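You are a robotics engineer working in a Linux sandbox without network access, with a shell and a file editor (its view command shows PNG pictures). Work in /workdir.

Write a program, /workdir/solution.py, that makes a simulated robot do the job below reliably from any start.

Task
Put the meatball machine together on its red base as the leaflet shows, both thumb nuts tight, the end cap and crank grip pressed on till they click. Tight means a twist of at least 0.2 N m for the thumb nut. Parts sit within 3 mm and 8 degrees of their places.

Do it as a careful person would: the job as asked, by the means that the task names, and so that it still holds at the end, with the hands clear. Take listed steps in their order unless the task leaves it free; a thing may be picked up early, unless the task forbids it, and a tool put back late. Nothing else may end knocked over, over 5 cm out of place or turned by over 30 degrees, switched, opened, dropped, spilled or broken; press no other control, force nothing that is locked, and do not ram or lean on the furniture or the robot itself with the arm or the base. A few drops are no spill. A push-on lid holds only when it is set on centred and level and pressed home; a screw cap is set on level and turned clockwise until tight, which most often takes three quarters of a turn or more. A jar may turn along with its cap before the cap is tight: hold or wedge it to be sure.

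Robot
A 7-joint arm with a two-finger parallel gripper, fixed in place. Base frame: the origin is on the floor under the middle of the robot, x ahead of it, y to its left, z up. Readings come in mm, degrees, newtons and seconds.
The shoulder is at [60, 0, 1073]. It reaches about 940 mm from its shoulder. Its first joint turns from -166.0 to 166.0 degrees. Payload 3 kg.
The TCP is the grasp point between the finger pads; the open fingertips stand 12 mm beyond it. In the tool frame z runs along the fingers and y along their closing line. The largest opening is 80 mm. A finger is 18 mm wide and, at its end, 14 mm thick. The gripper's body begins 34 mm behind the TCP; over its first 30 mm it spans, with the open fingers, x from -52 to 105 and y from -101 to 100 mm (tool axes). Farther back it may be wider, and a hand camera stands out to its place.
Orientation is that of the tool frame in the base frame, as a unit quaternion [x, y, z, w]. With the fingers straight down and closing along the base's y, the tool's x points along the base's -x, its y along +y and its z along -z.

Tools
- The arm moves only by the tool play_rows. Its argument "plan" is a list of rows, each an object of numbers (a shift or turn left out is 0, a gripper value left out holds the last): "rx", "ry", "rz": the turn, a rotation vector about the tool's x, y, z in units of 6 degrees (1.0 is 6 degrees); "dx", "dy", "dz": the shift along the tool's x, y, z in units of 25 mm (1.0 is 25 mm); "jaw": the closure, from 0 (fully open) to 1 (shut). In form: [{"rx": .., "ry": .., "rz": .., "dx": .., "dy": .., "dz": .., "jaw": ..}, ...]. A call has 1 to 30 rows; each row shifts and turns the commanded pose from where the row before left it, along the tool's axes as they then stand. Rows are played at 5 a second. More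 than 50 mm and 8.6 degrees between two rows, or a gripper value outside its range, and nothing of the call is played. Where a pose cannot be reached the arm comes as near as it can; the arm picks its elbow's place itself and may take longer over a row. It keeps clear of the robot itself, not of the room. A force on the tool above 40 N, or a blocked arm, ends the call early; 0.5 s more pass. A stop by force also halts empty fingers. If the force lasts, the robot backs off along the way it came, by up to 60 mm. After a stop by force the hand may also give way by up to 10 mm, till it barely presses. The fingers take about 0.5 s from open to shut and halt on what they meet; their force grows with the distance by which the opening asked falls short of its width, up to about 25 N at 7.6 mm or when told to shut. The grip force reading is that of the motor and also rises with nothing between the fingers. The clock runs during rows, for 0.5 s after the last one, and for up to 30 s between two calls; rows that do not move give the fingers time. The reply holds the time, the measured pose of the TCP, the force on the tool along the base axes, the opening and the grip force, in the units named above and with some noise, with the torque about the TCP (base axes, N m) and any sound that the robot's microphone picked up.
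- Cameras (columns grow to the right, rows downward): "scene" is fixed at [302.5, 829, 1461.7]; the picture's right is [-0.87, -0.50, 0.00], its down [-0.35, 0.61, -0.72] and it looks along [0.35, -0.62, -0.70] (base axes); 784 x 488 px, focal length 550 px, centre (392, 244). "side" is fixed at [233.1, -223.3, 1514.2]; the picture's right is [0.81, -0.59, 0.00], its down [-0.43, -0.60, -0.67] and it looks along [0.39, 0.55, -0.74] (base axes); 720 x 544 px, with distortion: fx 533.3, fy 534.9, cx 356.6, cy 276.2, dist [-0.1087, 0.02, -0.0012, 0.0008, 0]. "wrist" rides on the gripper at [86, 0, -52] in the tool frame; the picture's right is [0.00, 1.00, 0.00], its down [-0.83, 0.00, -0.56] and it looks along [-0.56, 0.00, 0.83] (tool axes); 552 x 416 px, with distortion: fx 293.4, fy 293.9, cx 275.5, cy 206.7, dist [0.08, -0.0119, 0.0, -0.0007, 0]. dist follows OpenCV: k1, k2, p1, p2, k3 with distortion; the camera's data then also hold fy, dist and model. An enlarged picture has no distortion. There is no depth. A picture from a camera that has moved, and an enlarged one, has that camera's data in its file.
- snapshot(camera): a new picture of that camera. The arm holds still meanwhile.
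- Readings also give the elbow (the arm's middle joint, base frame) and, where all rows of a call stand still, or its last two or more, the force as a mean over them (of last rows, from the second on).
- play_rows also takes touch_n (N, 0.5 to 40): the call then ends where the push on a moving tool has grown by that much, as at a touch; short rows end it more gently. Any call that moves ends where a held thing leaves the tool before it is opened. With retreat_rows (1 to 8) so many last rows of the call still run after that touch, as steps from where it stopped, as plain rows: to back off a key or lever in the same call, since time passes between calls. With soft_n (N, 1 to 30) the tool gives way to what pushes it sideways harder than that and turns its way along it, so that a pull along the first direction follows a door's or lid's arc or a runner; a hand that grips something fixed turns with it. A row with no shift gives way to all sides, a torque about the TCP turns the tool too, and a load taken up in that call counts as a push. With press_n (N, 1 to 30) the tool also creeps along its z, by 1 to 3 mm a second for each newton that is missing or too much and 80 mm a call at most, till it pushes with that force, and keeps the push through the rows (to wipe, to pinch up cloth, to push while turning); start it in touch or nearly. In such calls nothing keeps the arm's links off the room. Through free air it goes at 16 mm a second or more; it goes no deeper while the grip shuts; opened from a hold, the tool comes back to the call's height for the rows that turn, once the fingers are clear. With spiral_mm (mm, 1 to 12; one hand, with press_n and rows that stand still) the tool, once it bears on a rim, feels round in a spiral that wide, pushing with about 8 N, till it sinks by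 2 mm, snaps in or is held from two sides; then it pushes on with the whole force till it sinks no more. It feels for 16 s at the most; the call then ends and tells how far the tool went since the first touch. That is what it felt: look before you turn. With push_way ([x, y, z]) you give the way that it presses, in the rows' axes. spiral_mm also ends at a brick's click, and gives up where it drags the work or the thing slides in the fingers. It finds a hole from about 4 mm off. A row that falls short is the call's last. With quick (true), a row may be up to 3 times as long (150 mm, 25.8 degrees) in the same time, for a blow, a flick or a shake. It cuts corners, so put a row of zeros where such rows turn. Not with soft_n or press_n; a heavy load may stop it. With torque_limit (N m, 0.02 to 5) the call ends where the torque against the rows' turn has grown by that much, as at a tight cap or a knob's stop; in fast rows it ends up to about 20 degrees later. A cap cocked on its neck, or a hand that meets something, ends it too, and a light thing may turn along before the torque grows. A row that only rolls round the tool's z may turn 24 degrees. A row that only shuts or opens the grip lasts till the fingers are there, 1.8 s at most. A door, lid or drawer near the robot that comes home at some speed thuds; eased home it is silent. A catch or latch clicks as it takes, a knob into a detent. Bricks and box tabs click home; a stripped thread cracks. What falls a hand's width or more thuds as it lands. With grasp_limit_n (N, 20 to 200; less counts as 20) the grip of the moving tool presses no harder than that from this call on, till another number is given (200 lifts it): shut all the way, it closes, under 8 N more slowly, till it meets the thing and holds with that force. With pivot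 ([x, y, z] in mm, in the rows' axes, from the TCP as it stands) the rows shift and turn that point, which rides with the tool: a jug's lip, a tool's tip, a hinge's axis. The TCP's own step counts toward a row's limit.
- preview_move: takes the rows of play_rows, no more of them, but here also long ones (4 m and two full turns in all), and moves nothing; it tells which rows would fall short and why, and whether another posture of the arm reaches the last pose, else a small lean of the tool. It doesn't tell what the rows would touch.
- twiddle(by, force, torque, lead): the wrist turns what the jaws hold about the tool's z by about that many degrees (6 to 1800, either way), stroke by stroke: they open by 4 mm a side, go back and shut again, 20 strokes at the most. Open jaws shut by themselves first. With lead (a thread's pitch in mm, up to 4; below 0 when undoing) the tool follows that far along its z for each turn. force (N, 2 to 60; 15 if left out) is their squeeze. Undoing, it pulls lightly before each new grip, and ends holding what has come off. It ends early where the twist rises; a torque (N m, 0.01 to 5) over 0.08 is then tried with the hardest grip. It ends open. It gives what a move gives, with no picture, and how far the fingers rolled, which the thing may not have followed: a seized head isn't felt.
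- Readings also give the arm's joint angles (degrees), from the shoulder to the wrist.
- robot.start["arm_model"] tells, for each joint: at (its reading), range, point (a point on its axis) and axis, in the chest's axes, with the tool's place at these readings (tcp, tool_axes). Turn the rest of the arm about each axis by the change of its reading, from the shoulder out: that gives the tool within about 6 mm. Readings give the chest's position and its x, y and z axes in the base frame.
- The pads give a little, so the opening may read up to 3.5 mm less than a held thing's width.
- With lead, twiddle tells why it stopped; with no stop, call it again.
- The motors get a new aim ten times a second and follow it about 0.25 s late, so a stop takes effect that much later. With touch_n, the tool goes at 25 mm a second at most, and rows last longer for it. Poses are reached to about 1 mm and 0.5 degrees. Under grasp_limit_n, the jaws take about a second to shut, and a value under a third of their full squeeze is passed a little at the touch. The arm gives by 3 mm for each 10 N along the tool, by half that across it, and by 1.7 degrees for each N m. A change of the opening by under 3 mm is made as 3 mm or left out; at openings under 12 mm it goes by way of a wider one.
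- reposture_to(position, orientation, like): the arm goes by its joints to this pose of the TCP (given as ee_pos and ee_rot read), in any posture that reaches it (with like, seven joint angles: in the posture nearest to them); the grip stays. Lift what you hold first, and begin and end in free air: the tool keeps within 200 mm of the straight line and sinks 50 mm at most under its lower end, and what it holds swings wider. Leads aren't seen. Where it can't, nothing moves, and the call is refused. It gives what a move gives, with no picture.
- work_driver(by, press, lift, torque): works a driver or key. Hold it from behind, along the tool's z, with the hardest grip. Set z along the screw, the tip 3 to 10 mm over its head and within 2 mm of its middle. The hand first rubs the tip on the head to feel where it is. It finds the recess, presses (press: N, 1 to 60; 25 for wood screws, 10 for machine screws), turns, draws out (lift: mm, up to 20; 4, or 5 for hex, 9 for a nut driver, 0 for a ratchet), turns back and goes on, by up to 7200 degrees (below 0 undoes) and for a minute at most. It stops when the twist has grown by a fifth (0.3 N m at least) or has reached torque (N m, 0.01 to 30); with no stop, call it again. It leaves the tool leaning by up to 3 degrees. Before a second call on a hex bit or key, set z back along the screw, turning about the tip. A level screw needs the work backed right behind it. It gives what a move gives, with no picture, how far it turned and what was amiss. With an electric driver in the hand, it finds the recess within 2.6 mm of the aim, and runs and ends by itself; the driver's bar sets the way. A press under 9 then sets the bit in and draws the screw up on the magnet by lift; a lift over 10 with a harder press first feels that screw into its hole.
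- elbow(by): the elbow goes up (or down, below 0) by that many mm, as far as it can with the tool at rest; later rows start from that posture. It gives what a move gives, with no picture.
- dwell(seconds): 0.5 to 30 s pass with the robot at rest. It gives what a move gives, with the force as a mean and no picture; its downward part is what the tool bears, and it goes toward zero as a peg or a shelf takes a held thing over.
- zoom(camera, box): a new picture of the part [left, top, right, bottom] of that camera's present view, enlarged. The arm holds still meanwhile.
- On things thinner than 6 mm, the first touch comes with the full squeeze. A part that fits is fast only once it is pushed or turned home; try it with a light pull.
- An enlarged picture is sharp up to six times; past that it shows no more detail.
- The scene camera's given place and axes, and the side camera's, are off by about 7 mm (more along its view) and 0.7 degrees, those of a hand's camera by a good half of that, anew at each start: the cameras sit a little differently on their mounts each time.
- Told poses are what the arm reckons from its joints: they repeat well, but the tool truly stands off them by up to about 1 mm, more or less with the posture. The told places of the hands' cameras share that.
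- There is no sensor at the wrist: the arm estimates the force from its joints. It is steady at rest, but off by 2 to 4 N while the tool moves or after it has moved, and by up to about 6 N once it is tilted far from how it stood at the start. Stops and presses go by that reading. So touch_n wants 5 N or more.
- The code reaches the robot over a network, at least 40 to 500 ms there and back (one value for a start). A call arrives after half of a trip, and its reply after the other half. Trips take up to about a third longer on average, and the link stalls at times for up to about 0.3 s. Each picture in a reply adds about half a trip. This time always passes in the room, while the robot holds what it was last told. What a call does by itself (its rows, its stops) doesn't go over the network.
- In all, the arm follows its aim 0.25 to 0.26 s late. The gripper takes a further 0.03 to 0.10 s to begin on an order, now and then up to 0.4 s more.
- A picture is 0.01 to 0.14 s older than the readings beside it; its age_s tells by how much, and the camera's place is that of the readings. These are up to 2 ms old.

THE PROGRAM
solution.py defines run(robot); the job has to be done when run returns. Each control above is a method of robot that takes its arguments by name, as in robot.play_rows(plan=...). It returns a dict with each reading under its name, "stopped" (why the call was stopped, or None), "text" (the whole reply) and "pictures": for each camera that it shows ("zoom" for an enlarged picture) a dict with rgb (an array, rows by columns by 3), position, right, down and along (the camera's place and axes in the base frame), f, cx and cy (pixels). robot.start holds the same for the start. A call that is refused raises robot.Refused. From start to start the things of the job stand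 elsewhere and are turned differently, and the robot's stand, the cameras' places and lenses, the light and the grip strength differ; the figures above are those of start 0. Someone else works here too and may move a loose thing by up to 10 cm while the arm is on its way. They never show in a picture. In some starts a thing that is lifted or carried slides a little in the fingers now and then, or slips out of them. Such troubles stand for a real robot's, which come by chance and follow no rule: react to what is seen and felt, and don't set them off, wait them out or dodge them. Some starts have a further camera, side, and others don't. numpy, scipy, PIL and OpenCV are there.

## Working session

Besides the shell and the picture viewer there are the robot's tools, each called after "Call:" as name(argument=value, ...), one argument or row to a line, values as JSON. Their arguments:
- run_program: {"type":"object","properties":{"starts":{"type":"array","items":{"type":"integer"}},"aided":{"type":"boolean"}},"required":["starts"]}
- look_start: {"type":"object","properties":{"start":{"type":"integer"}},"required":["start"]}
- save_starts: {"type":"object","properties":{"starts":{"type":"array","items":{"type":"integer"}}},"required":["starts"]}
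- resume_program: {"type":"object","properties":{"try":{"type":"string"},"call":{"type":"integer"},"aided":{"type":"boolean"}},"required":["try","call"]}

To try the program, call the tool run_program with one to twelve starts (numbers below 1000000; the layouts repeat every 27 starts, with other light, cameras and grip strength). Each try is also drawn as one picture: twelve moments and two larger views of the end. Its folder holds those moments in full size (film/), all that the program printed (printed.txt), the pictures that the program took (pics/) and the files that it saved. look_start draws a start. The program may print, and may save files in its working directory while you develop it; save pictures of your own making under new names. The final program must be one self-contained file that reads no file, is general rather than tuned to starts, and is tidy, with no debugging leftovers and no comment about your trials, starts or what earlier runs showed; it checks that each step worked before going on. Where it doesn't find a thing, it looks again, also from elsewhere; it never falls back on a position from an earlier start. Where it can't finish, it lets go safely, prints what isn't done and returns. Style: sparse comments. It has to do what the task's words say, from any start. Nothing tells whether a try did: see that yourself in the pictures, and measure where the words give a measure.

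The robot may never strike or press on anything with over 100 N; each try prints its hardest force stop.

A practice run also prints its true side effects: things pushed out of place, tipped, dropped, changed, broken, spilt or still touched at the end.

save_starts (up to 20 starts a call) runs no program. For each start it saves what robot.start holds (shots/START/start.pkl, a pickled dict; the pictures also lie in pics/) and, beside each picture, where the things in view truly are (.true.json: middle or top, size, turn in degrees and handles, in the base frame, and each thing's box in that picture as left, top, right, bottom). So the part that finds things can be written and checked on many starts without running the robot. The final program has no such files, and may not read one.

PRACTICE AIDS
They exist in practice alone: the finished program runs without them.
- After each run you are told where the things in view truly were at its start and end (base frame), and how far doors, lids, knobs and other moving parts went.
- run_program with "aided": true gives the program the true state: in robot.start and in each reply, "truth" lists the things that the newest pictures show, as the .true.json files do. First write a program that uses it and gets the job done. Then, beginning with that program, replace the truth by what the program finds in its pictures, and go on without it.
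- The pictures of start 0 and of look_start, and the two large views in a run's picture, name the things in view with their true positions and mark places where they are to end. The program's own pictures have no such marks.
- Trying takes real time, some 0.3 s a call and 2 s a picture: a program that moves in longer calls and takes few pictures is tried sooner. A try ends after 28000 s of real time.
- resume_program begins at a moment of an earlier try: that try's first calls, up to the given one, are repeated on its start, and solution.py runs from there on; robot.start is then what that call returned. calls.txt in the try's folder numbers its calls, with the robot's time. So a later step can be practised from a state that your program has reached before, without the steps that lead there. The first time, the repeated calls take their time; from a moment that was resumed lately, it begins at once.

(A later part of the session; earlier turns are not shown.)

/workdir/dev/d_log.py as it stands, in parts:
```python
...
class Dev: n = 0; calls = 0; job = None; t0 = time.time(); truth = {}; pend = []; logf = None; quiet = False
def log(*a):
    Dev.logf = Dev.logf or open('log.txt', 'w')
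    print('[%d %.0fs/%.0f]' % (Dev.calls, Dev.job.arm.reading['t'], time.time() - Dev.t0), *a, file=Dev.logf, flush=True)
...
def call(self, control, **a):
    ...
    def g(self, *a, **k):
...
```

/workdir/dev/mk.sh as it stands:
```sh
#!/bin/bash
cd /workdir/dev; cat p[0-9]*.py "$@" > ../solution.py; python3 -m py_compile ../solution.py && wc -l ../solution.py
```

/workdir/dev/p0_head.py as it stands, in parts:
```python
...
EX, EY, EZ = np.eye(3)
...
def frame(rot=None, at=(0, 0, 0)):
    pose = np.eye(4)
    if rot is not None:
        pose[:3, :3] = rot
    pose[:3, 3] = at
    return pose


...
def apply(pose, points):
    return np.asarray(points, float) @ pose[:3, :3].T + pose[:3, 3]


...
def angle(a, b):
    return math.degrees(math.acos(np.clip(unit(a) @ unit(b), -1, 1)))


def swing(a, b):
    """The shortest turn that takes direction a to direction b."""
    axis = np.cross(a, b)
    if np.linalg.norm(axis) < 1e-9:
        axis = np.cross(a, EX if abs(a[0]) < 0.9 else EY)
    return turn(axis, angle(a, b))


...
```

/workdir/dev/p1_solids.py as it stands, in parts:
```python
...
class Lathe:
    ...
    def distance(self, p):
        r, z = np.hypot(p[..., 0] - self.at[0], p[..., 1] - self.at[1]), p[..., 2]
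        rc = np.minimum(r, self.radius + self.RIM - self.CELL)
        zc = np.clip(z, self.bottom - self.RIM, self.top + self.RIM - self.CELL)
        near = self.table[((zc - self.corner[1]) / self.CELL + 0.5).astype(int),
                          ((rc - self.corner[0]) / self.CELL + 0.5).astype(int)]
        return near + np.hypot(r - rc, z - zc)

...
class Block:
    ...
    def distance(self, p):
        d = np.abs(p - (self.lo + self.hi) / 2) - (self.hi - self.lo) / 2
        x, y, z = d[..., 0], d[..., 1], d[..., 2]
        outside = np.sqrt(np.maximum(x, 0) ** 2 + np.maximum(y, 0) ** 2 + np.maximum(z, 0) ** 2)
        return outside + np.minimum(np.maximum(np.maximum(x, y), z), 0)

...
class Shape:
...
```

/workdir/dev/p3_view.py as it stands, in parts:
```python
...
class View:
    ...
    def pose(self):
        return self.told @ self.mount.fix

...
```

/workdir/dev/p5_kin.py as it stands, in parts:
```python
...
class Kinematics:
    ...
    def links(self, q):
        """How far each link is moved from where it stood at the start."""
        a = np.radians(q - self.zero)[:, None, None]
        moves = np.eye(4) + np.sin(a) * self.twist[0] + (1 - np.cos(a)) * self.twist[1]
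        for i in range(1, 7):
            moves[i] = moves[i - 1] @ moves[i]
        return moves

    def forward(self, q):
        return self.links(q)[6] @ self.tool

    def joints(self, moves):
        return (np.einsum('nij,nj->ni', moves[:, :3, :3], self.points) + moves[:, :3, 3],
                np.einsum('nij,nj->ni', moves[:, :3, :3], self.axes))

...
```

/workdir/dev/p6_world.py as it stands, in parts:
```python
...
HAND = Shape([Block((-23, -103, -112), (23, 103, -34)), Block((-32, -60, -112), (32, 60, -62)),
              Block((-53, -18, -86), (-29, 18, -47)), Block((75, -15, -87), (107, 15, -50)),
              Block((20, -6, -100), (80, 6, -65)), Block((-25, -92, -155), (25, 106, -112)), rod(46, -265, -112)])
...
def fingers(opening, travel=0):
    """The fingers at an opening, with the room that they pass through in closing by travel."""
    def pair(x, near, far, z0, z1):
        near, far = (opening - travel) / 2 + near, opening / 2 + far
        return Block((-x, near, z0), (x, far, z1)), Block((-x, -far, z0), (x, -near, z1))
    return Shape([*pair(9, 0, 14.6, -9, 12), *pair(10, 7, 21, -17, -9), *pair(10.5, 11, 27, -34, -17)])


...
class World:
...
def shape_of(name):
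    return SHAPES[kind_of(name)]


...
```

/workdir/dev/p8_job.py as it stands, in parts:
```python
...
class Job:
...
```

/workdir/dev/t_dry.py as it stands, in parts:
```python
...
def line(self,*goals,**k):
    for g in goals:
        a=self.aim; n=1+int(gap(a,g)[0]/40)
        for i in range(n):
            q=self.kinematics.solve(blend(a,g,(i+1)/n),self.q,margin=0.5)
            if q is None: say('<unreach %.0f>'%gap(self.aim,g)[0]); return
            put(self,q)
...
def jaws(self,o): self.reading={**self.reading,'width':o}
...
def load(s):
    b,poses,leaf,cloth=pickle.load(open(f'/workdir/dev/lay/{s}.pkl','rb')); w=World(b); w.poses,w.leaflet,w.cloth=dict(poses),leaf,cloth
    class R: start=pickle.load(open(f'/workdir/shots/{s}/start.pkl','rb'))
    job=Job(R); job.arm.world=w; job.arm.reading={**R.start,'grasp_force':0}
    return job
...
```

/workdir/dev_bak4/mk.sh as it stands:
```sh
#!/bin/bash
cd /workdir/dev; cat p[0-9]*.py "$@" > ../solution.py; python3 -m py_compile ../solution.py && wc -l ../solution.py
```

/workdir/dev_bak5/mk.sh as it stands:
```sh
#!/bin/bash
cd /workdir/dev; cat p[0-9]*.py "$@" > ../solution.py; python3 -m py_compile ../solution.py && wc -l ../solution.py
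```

```bash
cd /workdir/runs/055_start107; cut -c1-420 log.txt | head -70
```

```text
[0 129s/8] HOLD [[ 0.3  0.1 -0.9 38.3]
 [-0.3  1.   0.  -0. ]
 [ 0.9  0.2  0.3 -5.5]
 [ 0.   0.   0.   1. ]] q [ 94.6 -15.5 -44.9 150.3 118.4 -18.1  65.8]
[1 129s/12]     picture v001 f 413
[1 129s/12]   hold q 25 77 moved [ 5.7 -2.2  1.1] rot [ 1.2  0.6 -1.1] (225.6 -247.4 241.5 | -3.9 -37.7 yaw 103) 
[2 129s/12]     picture v002 f 390
[2 129s/12]   hold q 77 81 moved [ 0.  -0.1 -0. ] rot [ 0.2 -0.1  0.1] (225.5 -247.4 241.5 | -4.1 -37.7 yaw 104) 
[2 129s/12] HOLD [[ 0.3  0.1 -0.9 44. ]
 [-0.3  1.   0.  -2.4]
 [ 0.9  0.3  0.4 -4.5]
 [ 0.   0.   0.   1. ]]
[2 129s/12] RECOVER
[3 134s/14]     dwell 0 {'seconds': 0.5} (223.2 -282.3 214.7 | 3.5 31.2 yaw 83) F [-0.5  1.1 -0.9] Tz 0.13 w 21.3  
[4 137s/17]     play_rows 13 {'touch_n': 25} (224.0 -282.7 274.4 | 3.5 31.1 yaw 83) F [ 0.4  1.  -0.1] Tz -0.24 w 21.3  
[5 137s/19]     picture v003 f 390
[5 137s/19]   hold q 78 81 moved [-0.2 -0.  -0.1] rot [0.1 0.1 0.1] (226.1 -247.8 301.2 | -4.2 -37.6 yaw 104) 
[5 137s/19]   TRAVEL [ 99. -25. -48. 143. 129. -31.  51.] -> [  42.   35.   -3.  103.  -13.   68. -165.] (245.3 -130.5 83.2 | 11.2 -26.0 yaw 74)
[5 137s/20]    repose [  43.   23.   -3.  101.  -13.   82. -168.] ()
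[5 137s/20]    repose [ 71.  -1. -26. 122.  58.  25. -58.] (2,)
[5 137s/21]     REFUSED reposture_to was refused: it found no way there; nothing moved
[5 137s/21]    repose [ 85. -13. -37. 133.  93.  -3.  -4.] (1,)
[5 137s/21]     REFUSED reposture_to was refused: it found no way there; nothing moved
[5 137s/21]    repose [ 92. -19. -43. 138. 111. -17.  24.] (0,)
[6 140s/23]     reposture_to 0 {} (238.7 -188.0 334.3 | 3.1 48.2 yaw 139) F [1.1 2.3 0.4] Tz -0.08 w 21.3  {'dq': np.float64(0.4), 'q': array([ 92., -19., -42., 138., 111., -17.,  24.])}
[6 140s/23]    repose [ 85. -13. -37. 133.  93.  -3.  -4.] (0,)
[6 140s/24]     REFUSED reposture_to was refused: it found no way there; nothing moved
[6 140s/24]   TROUBLE in repose reposture_to was refused: it found no way there; nothing moved
[6 140s/24]   TROUBLE in repose reposture_to was refused: it found no way there; nothing moved
[6 140s/24]   TROUBLE in repose reposture_to was refused: it found no way there; nothing moved
[6 140s/24]   TROUBLE in repose reposture_to was refused: it found no way there; nothing moved
[6 140s/24]   TROUBLE in travel reposture_to was refused: it found no way there; nothing moved
[6 140s/24]   TRAVEL [ 92. -19. -42. 138. 111. -17.  24.] -> [  42.   35.   -3.  103.  -13.   68. -165.] (245.3 -130.5 83.2 | 11.2 -26.0 yaw 74)
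[6 140s/24]    repose [  43.   23.   -3.  101.  -13.   82. -168.] ()
[6 140s/24]    repose [ 67.   2. -23. 119.  49.  32. -72.] (2,)
[6 140s/25]     REFUSED reposture_to was refused: it found no way there; nothing moved
[6 140s/25]    repose [ 80.  -8. -33. 129.  80.   7. -24.] (1,)
[6 140s/26]     REFUSED reposture_to was refused: it found no way there; nothing moved
[6 140s/26]    repose [ 86. -14. -38. 133.  96.  -5.  -0.] (0,)
[6 140s/26]     REFUSED reposture_to was refused: it found no way there; nothing moved
[6 140s/26]   TROUBLE in repose reposture_to was refused: it found no way there; nothing moved
[6 140s/26]   TROUBLE in repose reposture_to was refused: it found no way there; nothing moved
[6 140s/26]   TROUBLE in repose reposture_to was refused: it found no way there; nothing moved
[6 140s/26]   TROUBLE in repose reposture_to was refused: it found no way there; nothing moved
[6 140s/26]   TROUBLE in travel reposture_to was refused: it found no way there; nothing moved
[6 140s/26]   TROUBLE in bring the crank grip can't be set down as it is held
[6 140s/26]   TROUBLE in recover the crank grip can't be set down as it is held
[6 140s/26] RECOVER
[7 142s/27]     dwell 0 {'seconds': 0.5} (238.5 -187.9 333.5 | 2.7 48.2 yaw 139) F [1.3 1.8 0.3] Tz -0.04 w 21.3  
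[8 142s/28]     picture v004 f 391
[8 142s/28]   hold q 75 81 moved [ 0.4 -1.1 -1.4] rot [ 2.1 -0.9  0.6] (208.0 -169.5 360.6 | 36.6 -15.2 yaw 120) 
[8 142s/28]   TRAVEL [ 93. -19. -43. 138. 111. -17.  23.] -> [  37.   33.   -1.  105.   -3.   64. -178.] (249.4 -132.2 81.8 | -0.3 -23.0 yaw 80)
[8 142s/28]    repose [  37.   33.   -1.  105.   -3.   64. -178.] ()
[8 142s/28]    repose [ 65.   7. -22. 122.  54.  23. -77.] (2,)
[8 142s/28]     REFUSED reposture_to was refused: it found no way there; nothing moved
[8 142s/28]    repose [ 79.  -6. -33. 130.  83.   3. -27.] (1,)
[8 142s/29]     REFUSED reposture_to was refused: it found no way there; nothing moved
[8 142s/29]    repose [ 86. -13. -38. 134.  97.  -7.  -2.] (0,)
[8 142s/29]     REFUSED reposture_to was refused: it found no way there; nothing moved
[8 142s/29]   TROUBLE in repose reposture_to was refused: it found no way there; nothing moved
[8 142s/29]   TROUBLE in repose reposture_to was refused: it found no way there; nothing moved
[8 142s/29]   TROUBLE in repose reposture_to was refused: it found no way there; nothing moved
[8 142s/29]   TROUBLE in repose reposture_to was refused: it found no way there; nothing moved
[8 142s/29]   TROUBLE in travel reposture_to was refused: it found no way there; nothing moved
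[8 142s/29]   TRAVEL [ 93. -19. -43. 138. 111. -17.  23.] -> [  37.   33.   -1.  105.   -3.   64. -178.] (249.4 -132.2 81.8 | -0.3 -23.0 yaw 80)
[8 142s/29]    repose [  37.   33.   -1.  105.   -3.   64. -178.] ()
[8 142s/29]    repose [ 65.   7. -22. 122.  54.  23. -77.] (2,)
[8 142s/30]     REFUSED reposture_to was refused: it found no way there; nothing moved
[8 142s/30]    repose [ 79.  -6. -33. 130.  83.   3. -27.] (1,)
[8 142s/30]     REFUSED reposture_to was refused: it found no way there; nothing moved
```

```bash
cd /workdir/dev; cat > d_ref.py <<'EOF'


def run(robot):
    now = robot.start
    S = pickle.load(open('/workdir/shots/107/start.pkl', 'rb'))
    Dev.keys = set(now) | set(S) | {'stopped', 'text', 'pictures', 'truth'}
    robot.start = Dev.start = S
    job = Dev.job = Job(robot); job.arm.reading = {**S, **now}; job.arm.aim = job.arm.pose
    b, poses, leaf, cloth = pickle.load(open('/workdir/dev/lay/26.pkl', 'rb'))
    w = job.arm.world = World(b)
    arm = job.arm; K = arm.kinematics
    log(K.low, K.high)
    def sv(q):
        m = K.links(q); pose = m[6] @ K.tool; p, a = K.joints(m)
        return np.linalg.svd(np.r_[np.cross(a, pose[:3, 3] - p).T, 300 * a.T])[1][-1]
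    def go(q):
        q = np.array(q, float); g = K.forward(q)
        try:
            arm.call('reposture_to', position=g[:3, 3].tolist(), like=q.tolist(), orientation=Rotation.from_matrix(g[:3, :3]).as_quat().tolist())
            log('OK', q, 'sv %.1f' % sv(q), g[:3, 3]); return True
        except Refusal:
            log('NO', q, 'sv %.1f' % sv(q), g[:3, 3]); return False
    home = np.array([92, -19, -42, 138, 111, -17, 24.])
    go(home)
    for q in ([92, -19, -42, 138, 111, -17, -4], [92, -19, -42, 138, 93, -17, 24], [92, -19, -42, 138, 111, -3, 24], [85, -13, -37, 133, 111, -17, 24],
              [92, -19, -42, 138, 93, -3, 24], [92, -19, -42, 138, 93, -3, -4], [85, -13, -37, 133, 93, -3, 24], [85, -13, -37, 133, 93, -3, -4],
              [92, -19, -42, 138, 111, -17, -60], [92, -19, -42, 138, 111, 30, 24], [92, -19, -42, 138, 58, 25, 24], [71, -1, -26, 122, 58, 25, 24], [71, -1, -26, 122, 58, 25, -58],
              [57, 11, -14, 111, 22, 53, -113], [43, 23, -3, 101, -13, 82, -168]):
        if go(q) and not go(home):
            log('STUCK'); break
EOF
./mk.sh d_log.py d_ref.py
```

```text
2632 ../solution.py
```

Call:
resume_program(
  try="052_start107",
  call=91,
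)

```text
start 107: the program ran to its end; ended at 159 s after 24 calls; force stops 0; side effects: fm grip is still touched; picture: runs/056_start107/film.png
truly, at the start (base frame, mm): catch cup middle [226.0, 594.0, 767.0], turned -45.0 degrees; carrier plate middle [359.0, 515.0, 766.0], turned -45.0 degrees; nozzle middle [179.0, 760.0, 766.0], turned 105.0 degrees; die plate middle [124.0, 592.0, 754.0], turned -44.0 degrees; barrel middle [297.0, 665.0, 776.0], turned -45.0 degrees; feed spindle middle [278.0, 630.0, 765.0], turned -146.0 degrees; hopper middle [350.0, 746.0, 765.0], turned -45.0 degrees; bridge bar middle [313.0, 468.0, 766.0], turned -45.0 degrees; bearing bush middle [509.0, 648.0, 762.0], turned 43.0 degrees; crank middle [679.0, 463.0, 767.0], turned -27.0 degrees; thumb nut middle [624.0, 551.0, 757.0], turned 119.0 degrees; thumb nut middle [588.0, 429.0, 757.0], turned 65.0 degrees; end cap middle [476.0, 226.0, 748.0], turned -179.0 degrees; crank grip middle [583.0, 584.0, 761.0], turned -13.0 degrees; machine base middle [435.0, 590.0, 844.0], turned -45.0 degrees; blue work board middle [410.0, 566.0, 760.0], turned -45.0 degrees
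truly, at the end (base frame, mm): catch cup middle [226.0, 594.0, 767.0], turned -45.0 degrees; carrier plate middle [359.0, 515.0, 766.0], turned -45.0 degrees; nozzle middle [179.0, 760.0, 766.0], turned 105.0 degrees; die plate middle [124.0, 592.0, 754.0], turned -44.0 degrees; barrel middle [297.0, 665.0, 776.0], turned -45.0 degrees; feed spindle middle [278.0, 630.0, 765.0], turned -146.0 degrees; hopper middle [350.0, 746.0, 765.0], turned -45.0 degrees; bridge bar middle [313.0, 468.0, 766.0], turned -45.0 degrees; bearing bush middle [509.0, 648.0, 762.0], turned 43.0 degrees; crank middle [679.0, 463.0, 767.0], turned -27.0 degrees; thumb nut middle [624.0, 551.0, 757.0], turned 119.0 degrees; thumb nut middle [588.0, 429.0, 757.0], turned 65.0 degrees; end cap middle [476.0, 226.0, 748.0], turned -179.0 degrees; crank grip middle [470.0, 306.0, 1096.0], turned -132.0 degrees; machine base middle [435.0, 590.0, 844.0], turned -45.0 degrees; blue work board middle [410.0, 566.0, 760.0], turned -45.0 degrees
```

```bash
cd /workdir/runs/056_start107; grep -v "REFUSED\|reposture_to 0" log.txt | cut -c1-220; grep "reposture_to 0" log.txt | sed 's/.*dq/dq/' 
```

```text
[0 129s/4] [-164.  -99. -164.    6. -164.  -33. -209.] [164.  99. 164. 174. 164. 179. 119.]
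[1 131s/6] OK [ 92. -19. -42. 138. 111. -17.  24.] sv 21.6 [ 470.2  289.5 1086.6]
[2 133s/8] OK [ 92. -19. -42. 138. 111. -17.  -4.] sv 21.6 [ 470.2  289.5 1086.6]
[3 134s/10] OK [ 92. -19. -42. 138. 111. -17.  24.] sv 21.6 [ 470.2  289.5 1086.6]
[4 135s/11] OK [ 92. -19. -42. 138.  93. -17.  24.] sv 11.9 [ 498.9  298.1 1120.6]
[5 136s/12] OK [ 92. -19. -42. 138. 111. -17.  24.] sv 21.6 [ 470.2  289.5 1086.6]
[6 138s/13] OK [ 92. -19. -42. 138. 111.  -3.  24.] sv 25.6 [ 458.   342.6 1093.2]
[7 139s/15] OK [ 92. -19. -42. 138. 111. -17.  24.] sv 21.6 [ 470.2  289.5 1086.6]
[8 140s/16] OK [ 85. -13. -37. 133. 111. -17.  24.] sv 16.0 [ 502.   289.6 1106.7]
[9 141s/17] OK [ 92. -19. -42. 138. 111. -17.  24.] sv 21.6 [ 470.2  289.5 1086.6]
[10 142s/19] OK [ 92. -19. -42. 138.  93.  -3.  24.] sv 18.5 [ 477.6  348.4 1116.3]
[11 143s/20] OK [ 92. -19. -42. 138. 111. -17.  24.] sv 21.6 [ 470.2  289.5 1086.6]
[11 143s/21] NO [ 92. -19. -42. 138.  93.  -3.  -4.] sv 18.5 [ 477.6  348.4 1116.3]
[12 145s/22] OK [ 85. -13. -37. 133.  93.  -3.  24.] sv 19.1 [ 510.4  349.2 1134.7]
[13 146s/24] OK [ 92. -19. -42. 138. 111. -17.  24.] sv 21.6 [ 470.2  289.5 1086.6]
[13 146s/24] NO [ 85. -13. -37. 133.  93.  -3.  -4.] sv 19.1 [ 510.4  349.2 1134.7]
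[14 150s/30] OK [ 92. -19. -42. 138. 111. -17. -60.] sv 21.6 [ 470.2  289.5 1086.6]
[15 154s/35] OK [ 92. -19. -42. 138. 111. -17.  24.] sv 21.6 [ 470.2  289.5 1086.6]
[16 156s/38] OK [ 92. -19. -42. 138. 111.  30.  24.] sv 89.3 [ 398.9  443.9 1144.1]
[17 158s/41] OK [ 92. -19. -42. 138. 111. -17.  24.] sv 21.6 [ 470.2  289.5 1086.6]
[17 158s/41] NO [ 92. -19. -42. 138.  58.  25.  24.] sv 79.1 [ 407.3  429.1 1127.8]
[17 158s/41] NO [ 71.  -1. -26. 122.  58.  25.  24.] sv 79.2 [ 507.9  456.4 1143.1]
[17 158s/42] NO [ 71.  -1. -26. 122.  58.  25. -58.] sv 79.2 [ 508.   456.4 1143.2]
[17 158s/42] NO [  57.   11.  -14.  111.   22.   53. -113.] sv 131.8 [ 484.4  455.2 1044. ]
[17 158s/42] NO [  43.   23.   -3.  101.  -13.   82. -168.] sv 124.3 [513.2 323.8 966.1]
dq': np.float64(0.8), 'q': array([ 93., -19., -43., 138., 111., -17.,  24.])}
dq': np.float64(0.6), 'q': array([ 92., -19., -43., 138., 111., -17.,  -5.])}
dq': np.float64(3.6), 'q': array([ 91., -19., -42., 137., 114., -17.,  20.])}
dq': np.float64(2.9), 'q': array([ 89., -18., -40., 137.,  96., -16.,  22.])}
dq': np.float64(0.3), 'q': array([ 92., -19., -42., 138., 111., -17.,  24.])}
dq': np.float64(1.7), 'q': array([ 92., -19., -42., 138., 110.,  -3.,  26.])}
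dq': np.float64(2.3), 'q': array([ 92., -19., -42., 139., 109., -17.,  26.])}
dq': np.float64(0.9), 'q': array([ 84., -13., -36., 133., 110., -17.,  24.])}
dq': np.float64(3.1), 'q': array([ 90., -18., -40., 137., 114., -16.,  21.])}
dq': np.float64(4.5), 'q': array([ 88., -18., -38., 138.,  94.,  -1.,  24.])}
dq': np.float64(1.3), 'q': array([ 91., -19., -41., 138., 111., -17.,  24.])}
dq': np.float64(3.4), 'q': array([ 82., -12., -34., 133.,  92.,  -2.,  26.])}
dq': np.float64(0.7), 'q': array([ 92., -19., -42., 138., 112., -17.,  23.])}
dq': np.float64(3.1), 'q': array([ 95., -20., -44., 138., 109., -18., -59.])}
dq': np.float64(0.2), 'q': array([ 92., -19., -42., 138., 111., -17.,  24.])}
dq': np.float64(3.7), 'q': array([ 88., -18., -39., 138., 111.,  31.,  25.])}
dq': np.float64(1.3), 'q': array([ 92., -19., -42., 138., 110., -17.,  25.])}
```

```bash
cd /workdir/dev; cat lib.py | head -30; cat > t_ref.py <<'EOF'
import pickle, sys
exec(''.join(open(f).read() for f in sorted(__import__('glob').glob('/workdir/dev/p[0-9]*.py'))))
np.set_printoptions(precision=1, suppress=True, linewidth=200)
S = pickle.load(open('/workdir/shots/107/start.pkl', 'rb'))
K = Kinematics(S)
m = pickle.load(open('/workdir/runs/055_start107/v003.pkl', 'rb'))
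name, hold = m['held']
home = np.array([92, -19, -42, 138, 111, -17, 24.])
skin = apply(K.forward(home) @ hold, shape_of(name).skin())
print(K.forward(home))
for ok, q in ((1,[92, -19, -42, 138, 111, -17, -4]), (1,[92, -19, -42, 138, 93, -17, 24]), (1,[92, -19, -42, 138, 111, -3, 24]), (1,[85, -13, -37, 133, 111, -17, 24]),
              (1,[92, -19, -42, 138, 93, -3, 24]), (0,[92, -19, -42, 138, 93, -3, -4]), (1,[85, -13, -37, 133, 93, -3, 24]), (0,[85, -13, -37, 133, 93, -3, -4]),
              (1,[92, -19, -42, 138, 111, -17, -60]), (1,[92, -19, -42, 138, 111, 30, 24]), (0,[92, -19, -42, 138, 58, 25, 24]), (0,[71, -1, -26, 122, 58, 25, 24]), (0,[71, -1, -26, 122, 58, 25, -58]),
              (0,[57, 11, -14, 111, 22, 53, -113]), (0,[43, 23, -3, 101, -13, 82, -168])):
    Ts = [K.forward(p) for p in np.linspace(home, q, 40)]
    print(ok, q, 'hand %.1f' % min(HAND.distance(apply(inv(T), skin)).min() for T in Ts), 'fingers %.1f' % min(fingers(22).distance(apply(inv(T), skin)).min() for T in Ts))
EOF
python3 t_ref.py
```

```text
import pickle,glob,sys,time,json,os
for f in sorted(glob.glob('/workdir/dev/p[0-9]*.py')): exec(compile(open(f).read(),f,'exec'))
sys.path.insert(0,'/workdir/dev'); from mont import mont
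np.set_printoptions(precision=2,suppress=True,linewidth=170)
def draw(v,items,step=1.5,col=(0,255,0)):
    S=2; im=cv2.resize(v.rgb,None,fx=S,fy=S,interpolation=cv2.INTER_CUBIC)
    for sh,T in items:
        for u in v.outline(sh,T,step)[1]: cv2.circle(im,tuple(np.round((u*S+.5)*4).astype(int).tolist()),4,col,-1,cv2.LINE_AA,2)
    return cv2.resize(im,None,fx=1/S,fy=1/S,interpolation=cv2.INTER_AREA)
def truth(s):
    T={}
    for f in glob.glob(f'/workdir/shots/{s}/pics/*.true.json'):
        for t in json.load(open(f))['things']: T[(t['name'],tuple(t['centre']))]=t
    return list(T.values())
def true_base(s):
    c=[t for t in truth(s) if t['name']=='carrier plate'][0]
    return shift(c['centre'][0],c['centre'][1],750)@turn(EZ,c['yaw'])@shift(0,107,0)
def mkview(d,mount):
    T=d['told']
    v=View(dict(rgb=d['rgb'],right=T[:3,0],down=T[:3,1],along=T[:3,2],position=T[:3,3],f=d['focal'][0],fy=d['focal'][1],cx=d['centre'][0],cy=d['centre'][1]),mount)
    v.blockers=[(fingers(round(d['width'])),d['tool'])]; v.tag=d['tag']; v.tool=d['tool']
    return v
def survey(s):
    D=pickle.load(open(glob.glob(f'/workdir/runs/00[67]_start{s}/survey.pkl')[0],'rb'))
    m=Mount(); return D['base'],[mkview(d,m) for d in D['views']],m
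def ringfit(shape,sets,slack=.5):
    """per lathe vertex: dr,dz"""
    R=[]
    for V,T in sets:
        for v in V:
[[  -0.1    0.8    0.6  470.2]
 [   0.8   -0.3    0.5  289.5]
 [   0.6    0.5   -0.7 1086.6]
 [   0.     0.     0.     1. ]]
1 [92, -19, -42, 138, 111, -17, -4] hand 23.7 fingers -2.3
1 [92, -19, -42, 138, 93, -17, 24] hand 20.6 fingers -7.3
1 [92, -19, -42, 138, 111, -3, 24] hand 2.4 fingers -6.2
1 [85, -13, -37, 133, 111, -17, 24] hand 13.0 fingers -7.3
1 [92, -19, -42, 138, 93, -3, 24] hand 2.3 fingers -7.1
0 [92, -19, -42, 138, 93, -3, -4] hand 2.3 fingers -7.3
1 [85, -13, -37, 133, 93, -3, 24] hand -5.8 fingers -7.8
0 [85, -13, -37, 133, 93, -3, -4] hand -5.8 fingers -7.7
1 [92, -19, -42, 138, 111, -17, -60] hand 20.4 fingers -7.1
1 [92, -19, -42, 138, 111, 30, 24] hand -6.8 fingers -6.1
0 [92, -19, -42, 138, 58, 25, 24] hand -1.0 fingers -6.7
0 [71, -1, -26, 122, 58, 25, 24] hand -7.2 fingers -7.5
0 [71, -1, -26, 122, 58, 25, -58] hand -15.0 fingers -7.6
0 [57, 11, -14, 111, 22, 53, -113] hand -15.5 fingers -7.4
0 [43, 23, -3, 101, -13, 82, -168] hand -15.7 fingers -7.5
```

```bash
cd /workdir/dev; python3 - <<'EOF'
s=open('d_ref.py').read()
s=s[:s.index("    for q in ([92")]
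s+='''    tests = ([92, -19, -42, 138, 93, -3, -4], [92, -19, -42, 138, 58, 25, 24], [71, -1, -26, 122, 58, 25, -58], [57, 11, -14, 111, 22, 53, -113])
    start = arm.aim = arm.pose
    for _ in range(2):
        up = frame((swing(arm.pose[:3, 2], -EZ) @ arm.pose)[:3, :3], arm.pose[:3, 3])
        log('ROWS', arm.line(up, step=25, degrees=5), arm.q)
        here = arm.q
        for q in ([71, -1, -26, 122, 58, 25, -58], [57, 11, -14, 111, 22, 53, -113], [43, 23, -3, 101, -13, 82, -168]):
            if go(q): go(here)
        arm.aim = arm.pose
        log('ROWS BACK', arm.line(start, step=25, degrees=5), arm.q)
        go(home)
        for q in tests:
            if go(q) and not go(home):
                log('STUCK'); break
        arm.aim = arm.pose
        log('OPEN'); arm.jaws(60); arm.call('dwell', seconds=1)
        for q in tests:
            if go(q) and not go(home):
                log('STUCK'); break
        break
'''
open('d_ref.py','w').write(s)
EOF
./mk.sh d_log.py d_ref.py
```

```text
2646 ../solution.py
```

Call:
resume_program(
  try="052_start107",
  call=91,
)

```text
start 107: the program ran to its end; ended at 160 s after 21 calls; force stops 0; side effects: none; picture: runs/057_start107/film.png
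truly, at the start (base frame, mm): catch cup middle [226.0, 594.0, 767.0], turned -45.0 degrees; carrier plate middle [359.0, 515.0, 766.0], turned -45.0 degrees; nozzle middle [179.0, 760.0, 766.0], turned 105.0 degrees; die plate middle [124.0, 592.0, 754.0], turned -44.0 degrees; barrel middle [297.0, 665.0, 776.0], turned -45.0 degrees; feed spindle middle [278.0, 630.0, 765.0], turned -146.0 degrees; hopper middle [350.0, 746.0, 765.0], turned -45.0 degrees; bridge bar middle [313.0, 468.0, 766.0], turned -45.0 degrees; bearing bush middle [509.0, 648.0, 762.0], turned 43.0 degrees; crank middle [679.0, 463.0, 767.0], turned -27.0 degrees; thumb nut middle [624.0, 551.0, 757.0], turned 119.0 degrees; thumb nut middle [588.0, 429.0, 757.0], turned 65.0 degrees; end cap middle [476.0, 226.0, 748.0], turned -179.0 degrees; crank grip middle [583.0, 584.0, 761.0], turned -13.0 degrees; machine base middle [435.0, 590.0, 844.0], turned -45.0 degrees; blue work board middle [410.0, 566.0, 760.0], turned -45.0 degrees
truly, at the end (base frame, mm): catch cup middle [226.0, 594.0, 767.0], turned -45.0 degrees; carrier plate middle [359.0, 515.0, 766.0], turned -45.0 degrees; nozzle middle [179.0, 760.0, 766.0], turned 105.0 degrees; die plate middle [124.0, 592.0, 754.0], turned -44.0 degrees; barrel middle [297.0, 665.0, 776.0], turned -45.0 degrees; feed spindle middle [278.0, 630.0, 765.0], turned -146.0 degrees; hopper middle [350.0, 746.0, 765.0], turned -45.0 degrees; bridge bar middle [313.0, 468.0, 766.0], turned -45.0 degrees; bearing bush middle [509.0, 648.0, 762.0], turned 43.0 degrees; crank middle [679.0, 463.0, 767.0], turned -27.0 degrees; thumb nut middle [624.0, 551.0, 757.0], turned 119.0 degrees; thumb nut middle [588.0, 429.0, 757.0], turned 65.0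 degrees; end cap middle [476.0, 226.0, 748.0], turned -179.0 degrees; crank grip middle [460.0, 332.0, 761.0], turned -158.0 degrees; machine base middle [435.0, 590.0, 844.0], turned -45.0 degrees; blue work board middle [410.0, 566.0, 760.0], turned -45.0 degrees
```

```bash
cd /workdir/runs/057_start107; grep -v "REFUSED\|reposture_to 0" log.txt | cut -c1-220
```

```text
[0 129s/5] [-164.  -99. -164.    6. -164.  -33. -209.] [164.  99. 164. 174. 164. 179. 119.]
[1 131s/7] OK [ 92. -19. -42. 138. 111. -17.  24.] sv 21.6 [ 470.2  289.5 1086.6]
[2 133s/9]     play_rows 10 {} (236.4 -188.1 335.1 | 2.1 33.7 yaw 133) F [-0.2  2.1  0.4] Tz -0.02 w 21.3  {'out of reach, approached as far as the arm can': 'row 4 (row 4: joint 5, 6 at its end (1 is at the shoulder); s
[2 133s/9] ROWS None [121.1 -10.6 -79.5 116.1 163.4 -32.7 -32.6]
[2 133s/9] NO [ 71.  -1. -26. 122.  58.  25. -58.] sv 79.2 [ 508.   456.4 1143.2]
[2 133s/10] NO [  57.   11.  -14.  111.   22.   53. -113.] sv 131.8 [ 484.4  455.2 1044. ]
[2 133s/10] NO [  43.   23.   -3.  101.  -13.   82. -168.] sv 124.3 [513.2 323.8 966.1]
[3 134s/12]     play_rows 3 {} (237.5 -187.6 337.1 | 2.5 48.5 yaw 139) F [-0.5  1.9 -0.2] Tz -0.21 w 21.3  
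[3 134s/12] ROWS BACK None [ 83.  -14.8 -38.8 131.  142.2 -14.3  -8.7]
[4 136s/13] OK [ 92. -19. -42. 138. 111. -17.  24.] sv 21.6 [ 470.2  289.5 1086.6]
[4 136s/14] NO [ 92. -19. -42. 138.  93.  -3.  -4.] sv 18.5 [ 477.6  348.4 1116.3]
[4 136s/14] NO [ 92. -19. -42. 138.  58.  25.  24.] sv 79.1 [ 407.3  429.1 1127.8]
[4 136s/14] NO [ 71.  -1. -26. 122.  58.  25. -58.] sv 79.2 [ 508.   456.4 1143.2]
[4 136s/15] NO [  57.   11.  -14.  111.   22.   53. -113.] sv 131.8 [ 484.4  455.2 1044. ]
[4 136s/15] OPEN
[5 138s/16]     play_rows 1 {} (237.1 -187.5 336.8 | 2.7 48.3 yaw 139) F [ 1.3  1.9 -0.6] Tz -0.11 w 60.3  {'heard': 'thud'}
[6 139s/18]     dwell 0 {'seconds': 1} (237.1 -187.5 336.7 | 2.7 48.3 yaw 139) F [ 1.5  2.  -0.7] Tz -0.11 w 60.3  
[7 141s/19] OK [ 92. -19. -42. 138.  93.  -3.  -4.] sv 18.5 [ 477.6  348.4 1116.3]
[8 142s/20] OK [ 92. -19. -42. 138. 111. -17.  24.] sv 21.6 [ 470.2  289.5 1086.6]
[9 144s/22] OK [ 92. -19. -42. 138.  58.  25.  24.] sv 79.1 [ 407.3  429.1 1127.8]
[10 146s/23] OK [ 92. -19. -42. 138. 111. -17.  24.] sv 21.6 [ 470.2  289.5 1086.6]
[11 149s/25] OK [ 71.  -1. -26. 122.  58.  25. -58.] sv 79.2 [ 508.   456.4 1143.2]
[12 152s/28] OK [ 92. -19. -42. 138. 111. -17.  24.] sv 21.6 [ 470.2  289.5 1086.6]
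[13 156s/31] OK [  57.   11.  -14.  111.   22.   53. -113.] sv 131.8 [ 484.4  455.2 1044. ]
[14 160s/33] OK [ 92. -19. -42. 138. 111. -17.  24.] sv 21.6 [ 470.2  289.5 1086.6]
```

```bash
cd /workdir/dev; python3 - <<'EOF'
s=open('t_ref.py').read()
s=s[:s.index("    print(ok, q")]+"""    print(ok, q, ' '.join('%6.1f' % min(Shape([b]).distance(apply(inv(T), skin)).min() for T in Ts) for b in HAND.solids), ' tilt of part %.0f' % max(angle(inv(T @ hold)[:3,2], inv(Ts[0] @ hold)[:3,2]) for T in Ts))
"""
open('t_ref.py','w').write(s)
EOF
python3 t_ref.py; grep -l "REFUSED" /workdir/runs/*/log.txt
```

```text
[[  -0.1    0.8    0.6  470.2]
 [   0.8   -0.3    0.5  289.5]
 [   0.6    0.5   -0.7 1086.6]
 [   0.     0.     0.     1. ]]
1 [92, -19, -42, 138, 111, -17, -4]   23.7   48.8   56.5   50.0   51.4   99.2   98.4  tilt of part 21
1 [92, -19, -42, 138, 93, -17, 24]   20.6   47.9   52.1   50.2   51.4   98.0   97.9  tilt of part 15
1 [92, -19, -42, 138, 111, -3, 24]    2.4   30.4   18.0   50.2   40.2   80.4   80.4  tilt of part 10
1 [85, -13, -37, 133, 111, -17, 24]   13.0   38.9   48.8   50.2   50.3   89.1   89.7  tilt of part 5
1 [92, -19, -42, 138, 93, -3, 24]    2.3   30.3   16.9   50.2   44.6   80.3   80.3  tilt of part 10
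0 [92, -19, -42, 138, 93, -3, -4]    2.3   30.3   21.5   50.2   42.9   80.3   80.3  tilt of part 30
1 [85, -13, -37, 133, 93, -3, 24]   -5.8   22.2   28.8   50.2   46.1   72.2   73.8  tilt of part 14
0 [85, -13, -37, 133, 93, -3, -4]   -5.8   22.2   35.5   50.2   44.0   72.2   73.8  tilt of part 35
1 [92, -19, -42, 138, 111, -17, -60]   20.4   48.4   49.8   50.0   51.4   98.4   98.4  tilt of part 60
1 [92, -19, -42, 138, 111, 30, 24]   -6.8    5.6    2.8   50.2   40.3   43.0   36.0  tilt of part 34
0 [92, -19, -42, 138, 58, 25, 24]   -1.0   16.2   -0.7   50.2   44.5   57.8   51.4  tilt of part 20
0 [71, -1, -26, 122, 58, 25, 24]   -7.2   10.1   28.3   50.2   46.8   26.6   61.5  tilt of part 29
0 [71, -1, -26, 122, 58, 25, -58]  -15.0   12.0   35.1   11.3   37.1   48.4   61.5  tilt of part 82
0 [57, 11, -14, 111, 22, 53, -113]  -15.5   13.2   34.9   10.0   37.8   16.7   61.3  tilt of part 84
0 [43, 23, -3, 101, -13, 82, -168]  -15.7   12.0   26.9    7.1   33.9   -1.4   38.9  tilt of part 83
/workdir/runs/019_start27/log.txt
/workdir/runs/020_start29/log.txt
/workdir/runs/020_start30/log.txt
/workdir/runs/021_start31/log.txt
/workdir/runs/021_start33/log.txt
/workdir/runs/021_start35/log.txt
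/workdir/runs/022_start37/log.txt
/workdir/runs/022_start38/log.txt
/workdir/runs/022_start39/log.txt
/workdir/runs/022_start40/log.txt
/workdir/runs/023_start59/log.txt
/workdir/runs/023_start65/log.txt
/workdir/runs/025_start28/log.txt
/workdir/runs/025_start56/log.txt
/workdir/runs/029_start14/log.txt
/workdir/runs/029_start15/log.txt
/workdir/runs/033_start19/log.txt
/workdir/runs/033_start28/log.txt
/workdir/runs/036_start18/log.txt
/workdir/runs/036_start23/log.txt
/workdir/runs/055_start107/log.txt
/workdir/runs/056_start107/log.txt
/workdir/runs/057_start107/log.txt
```

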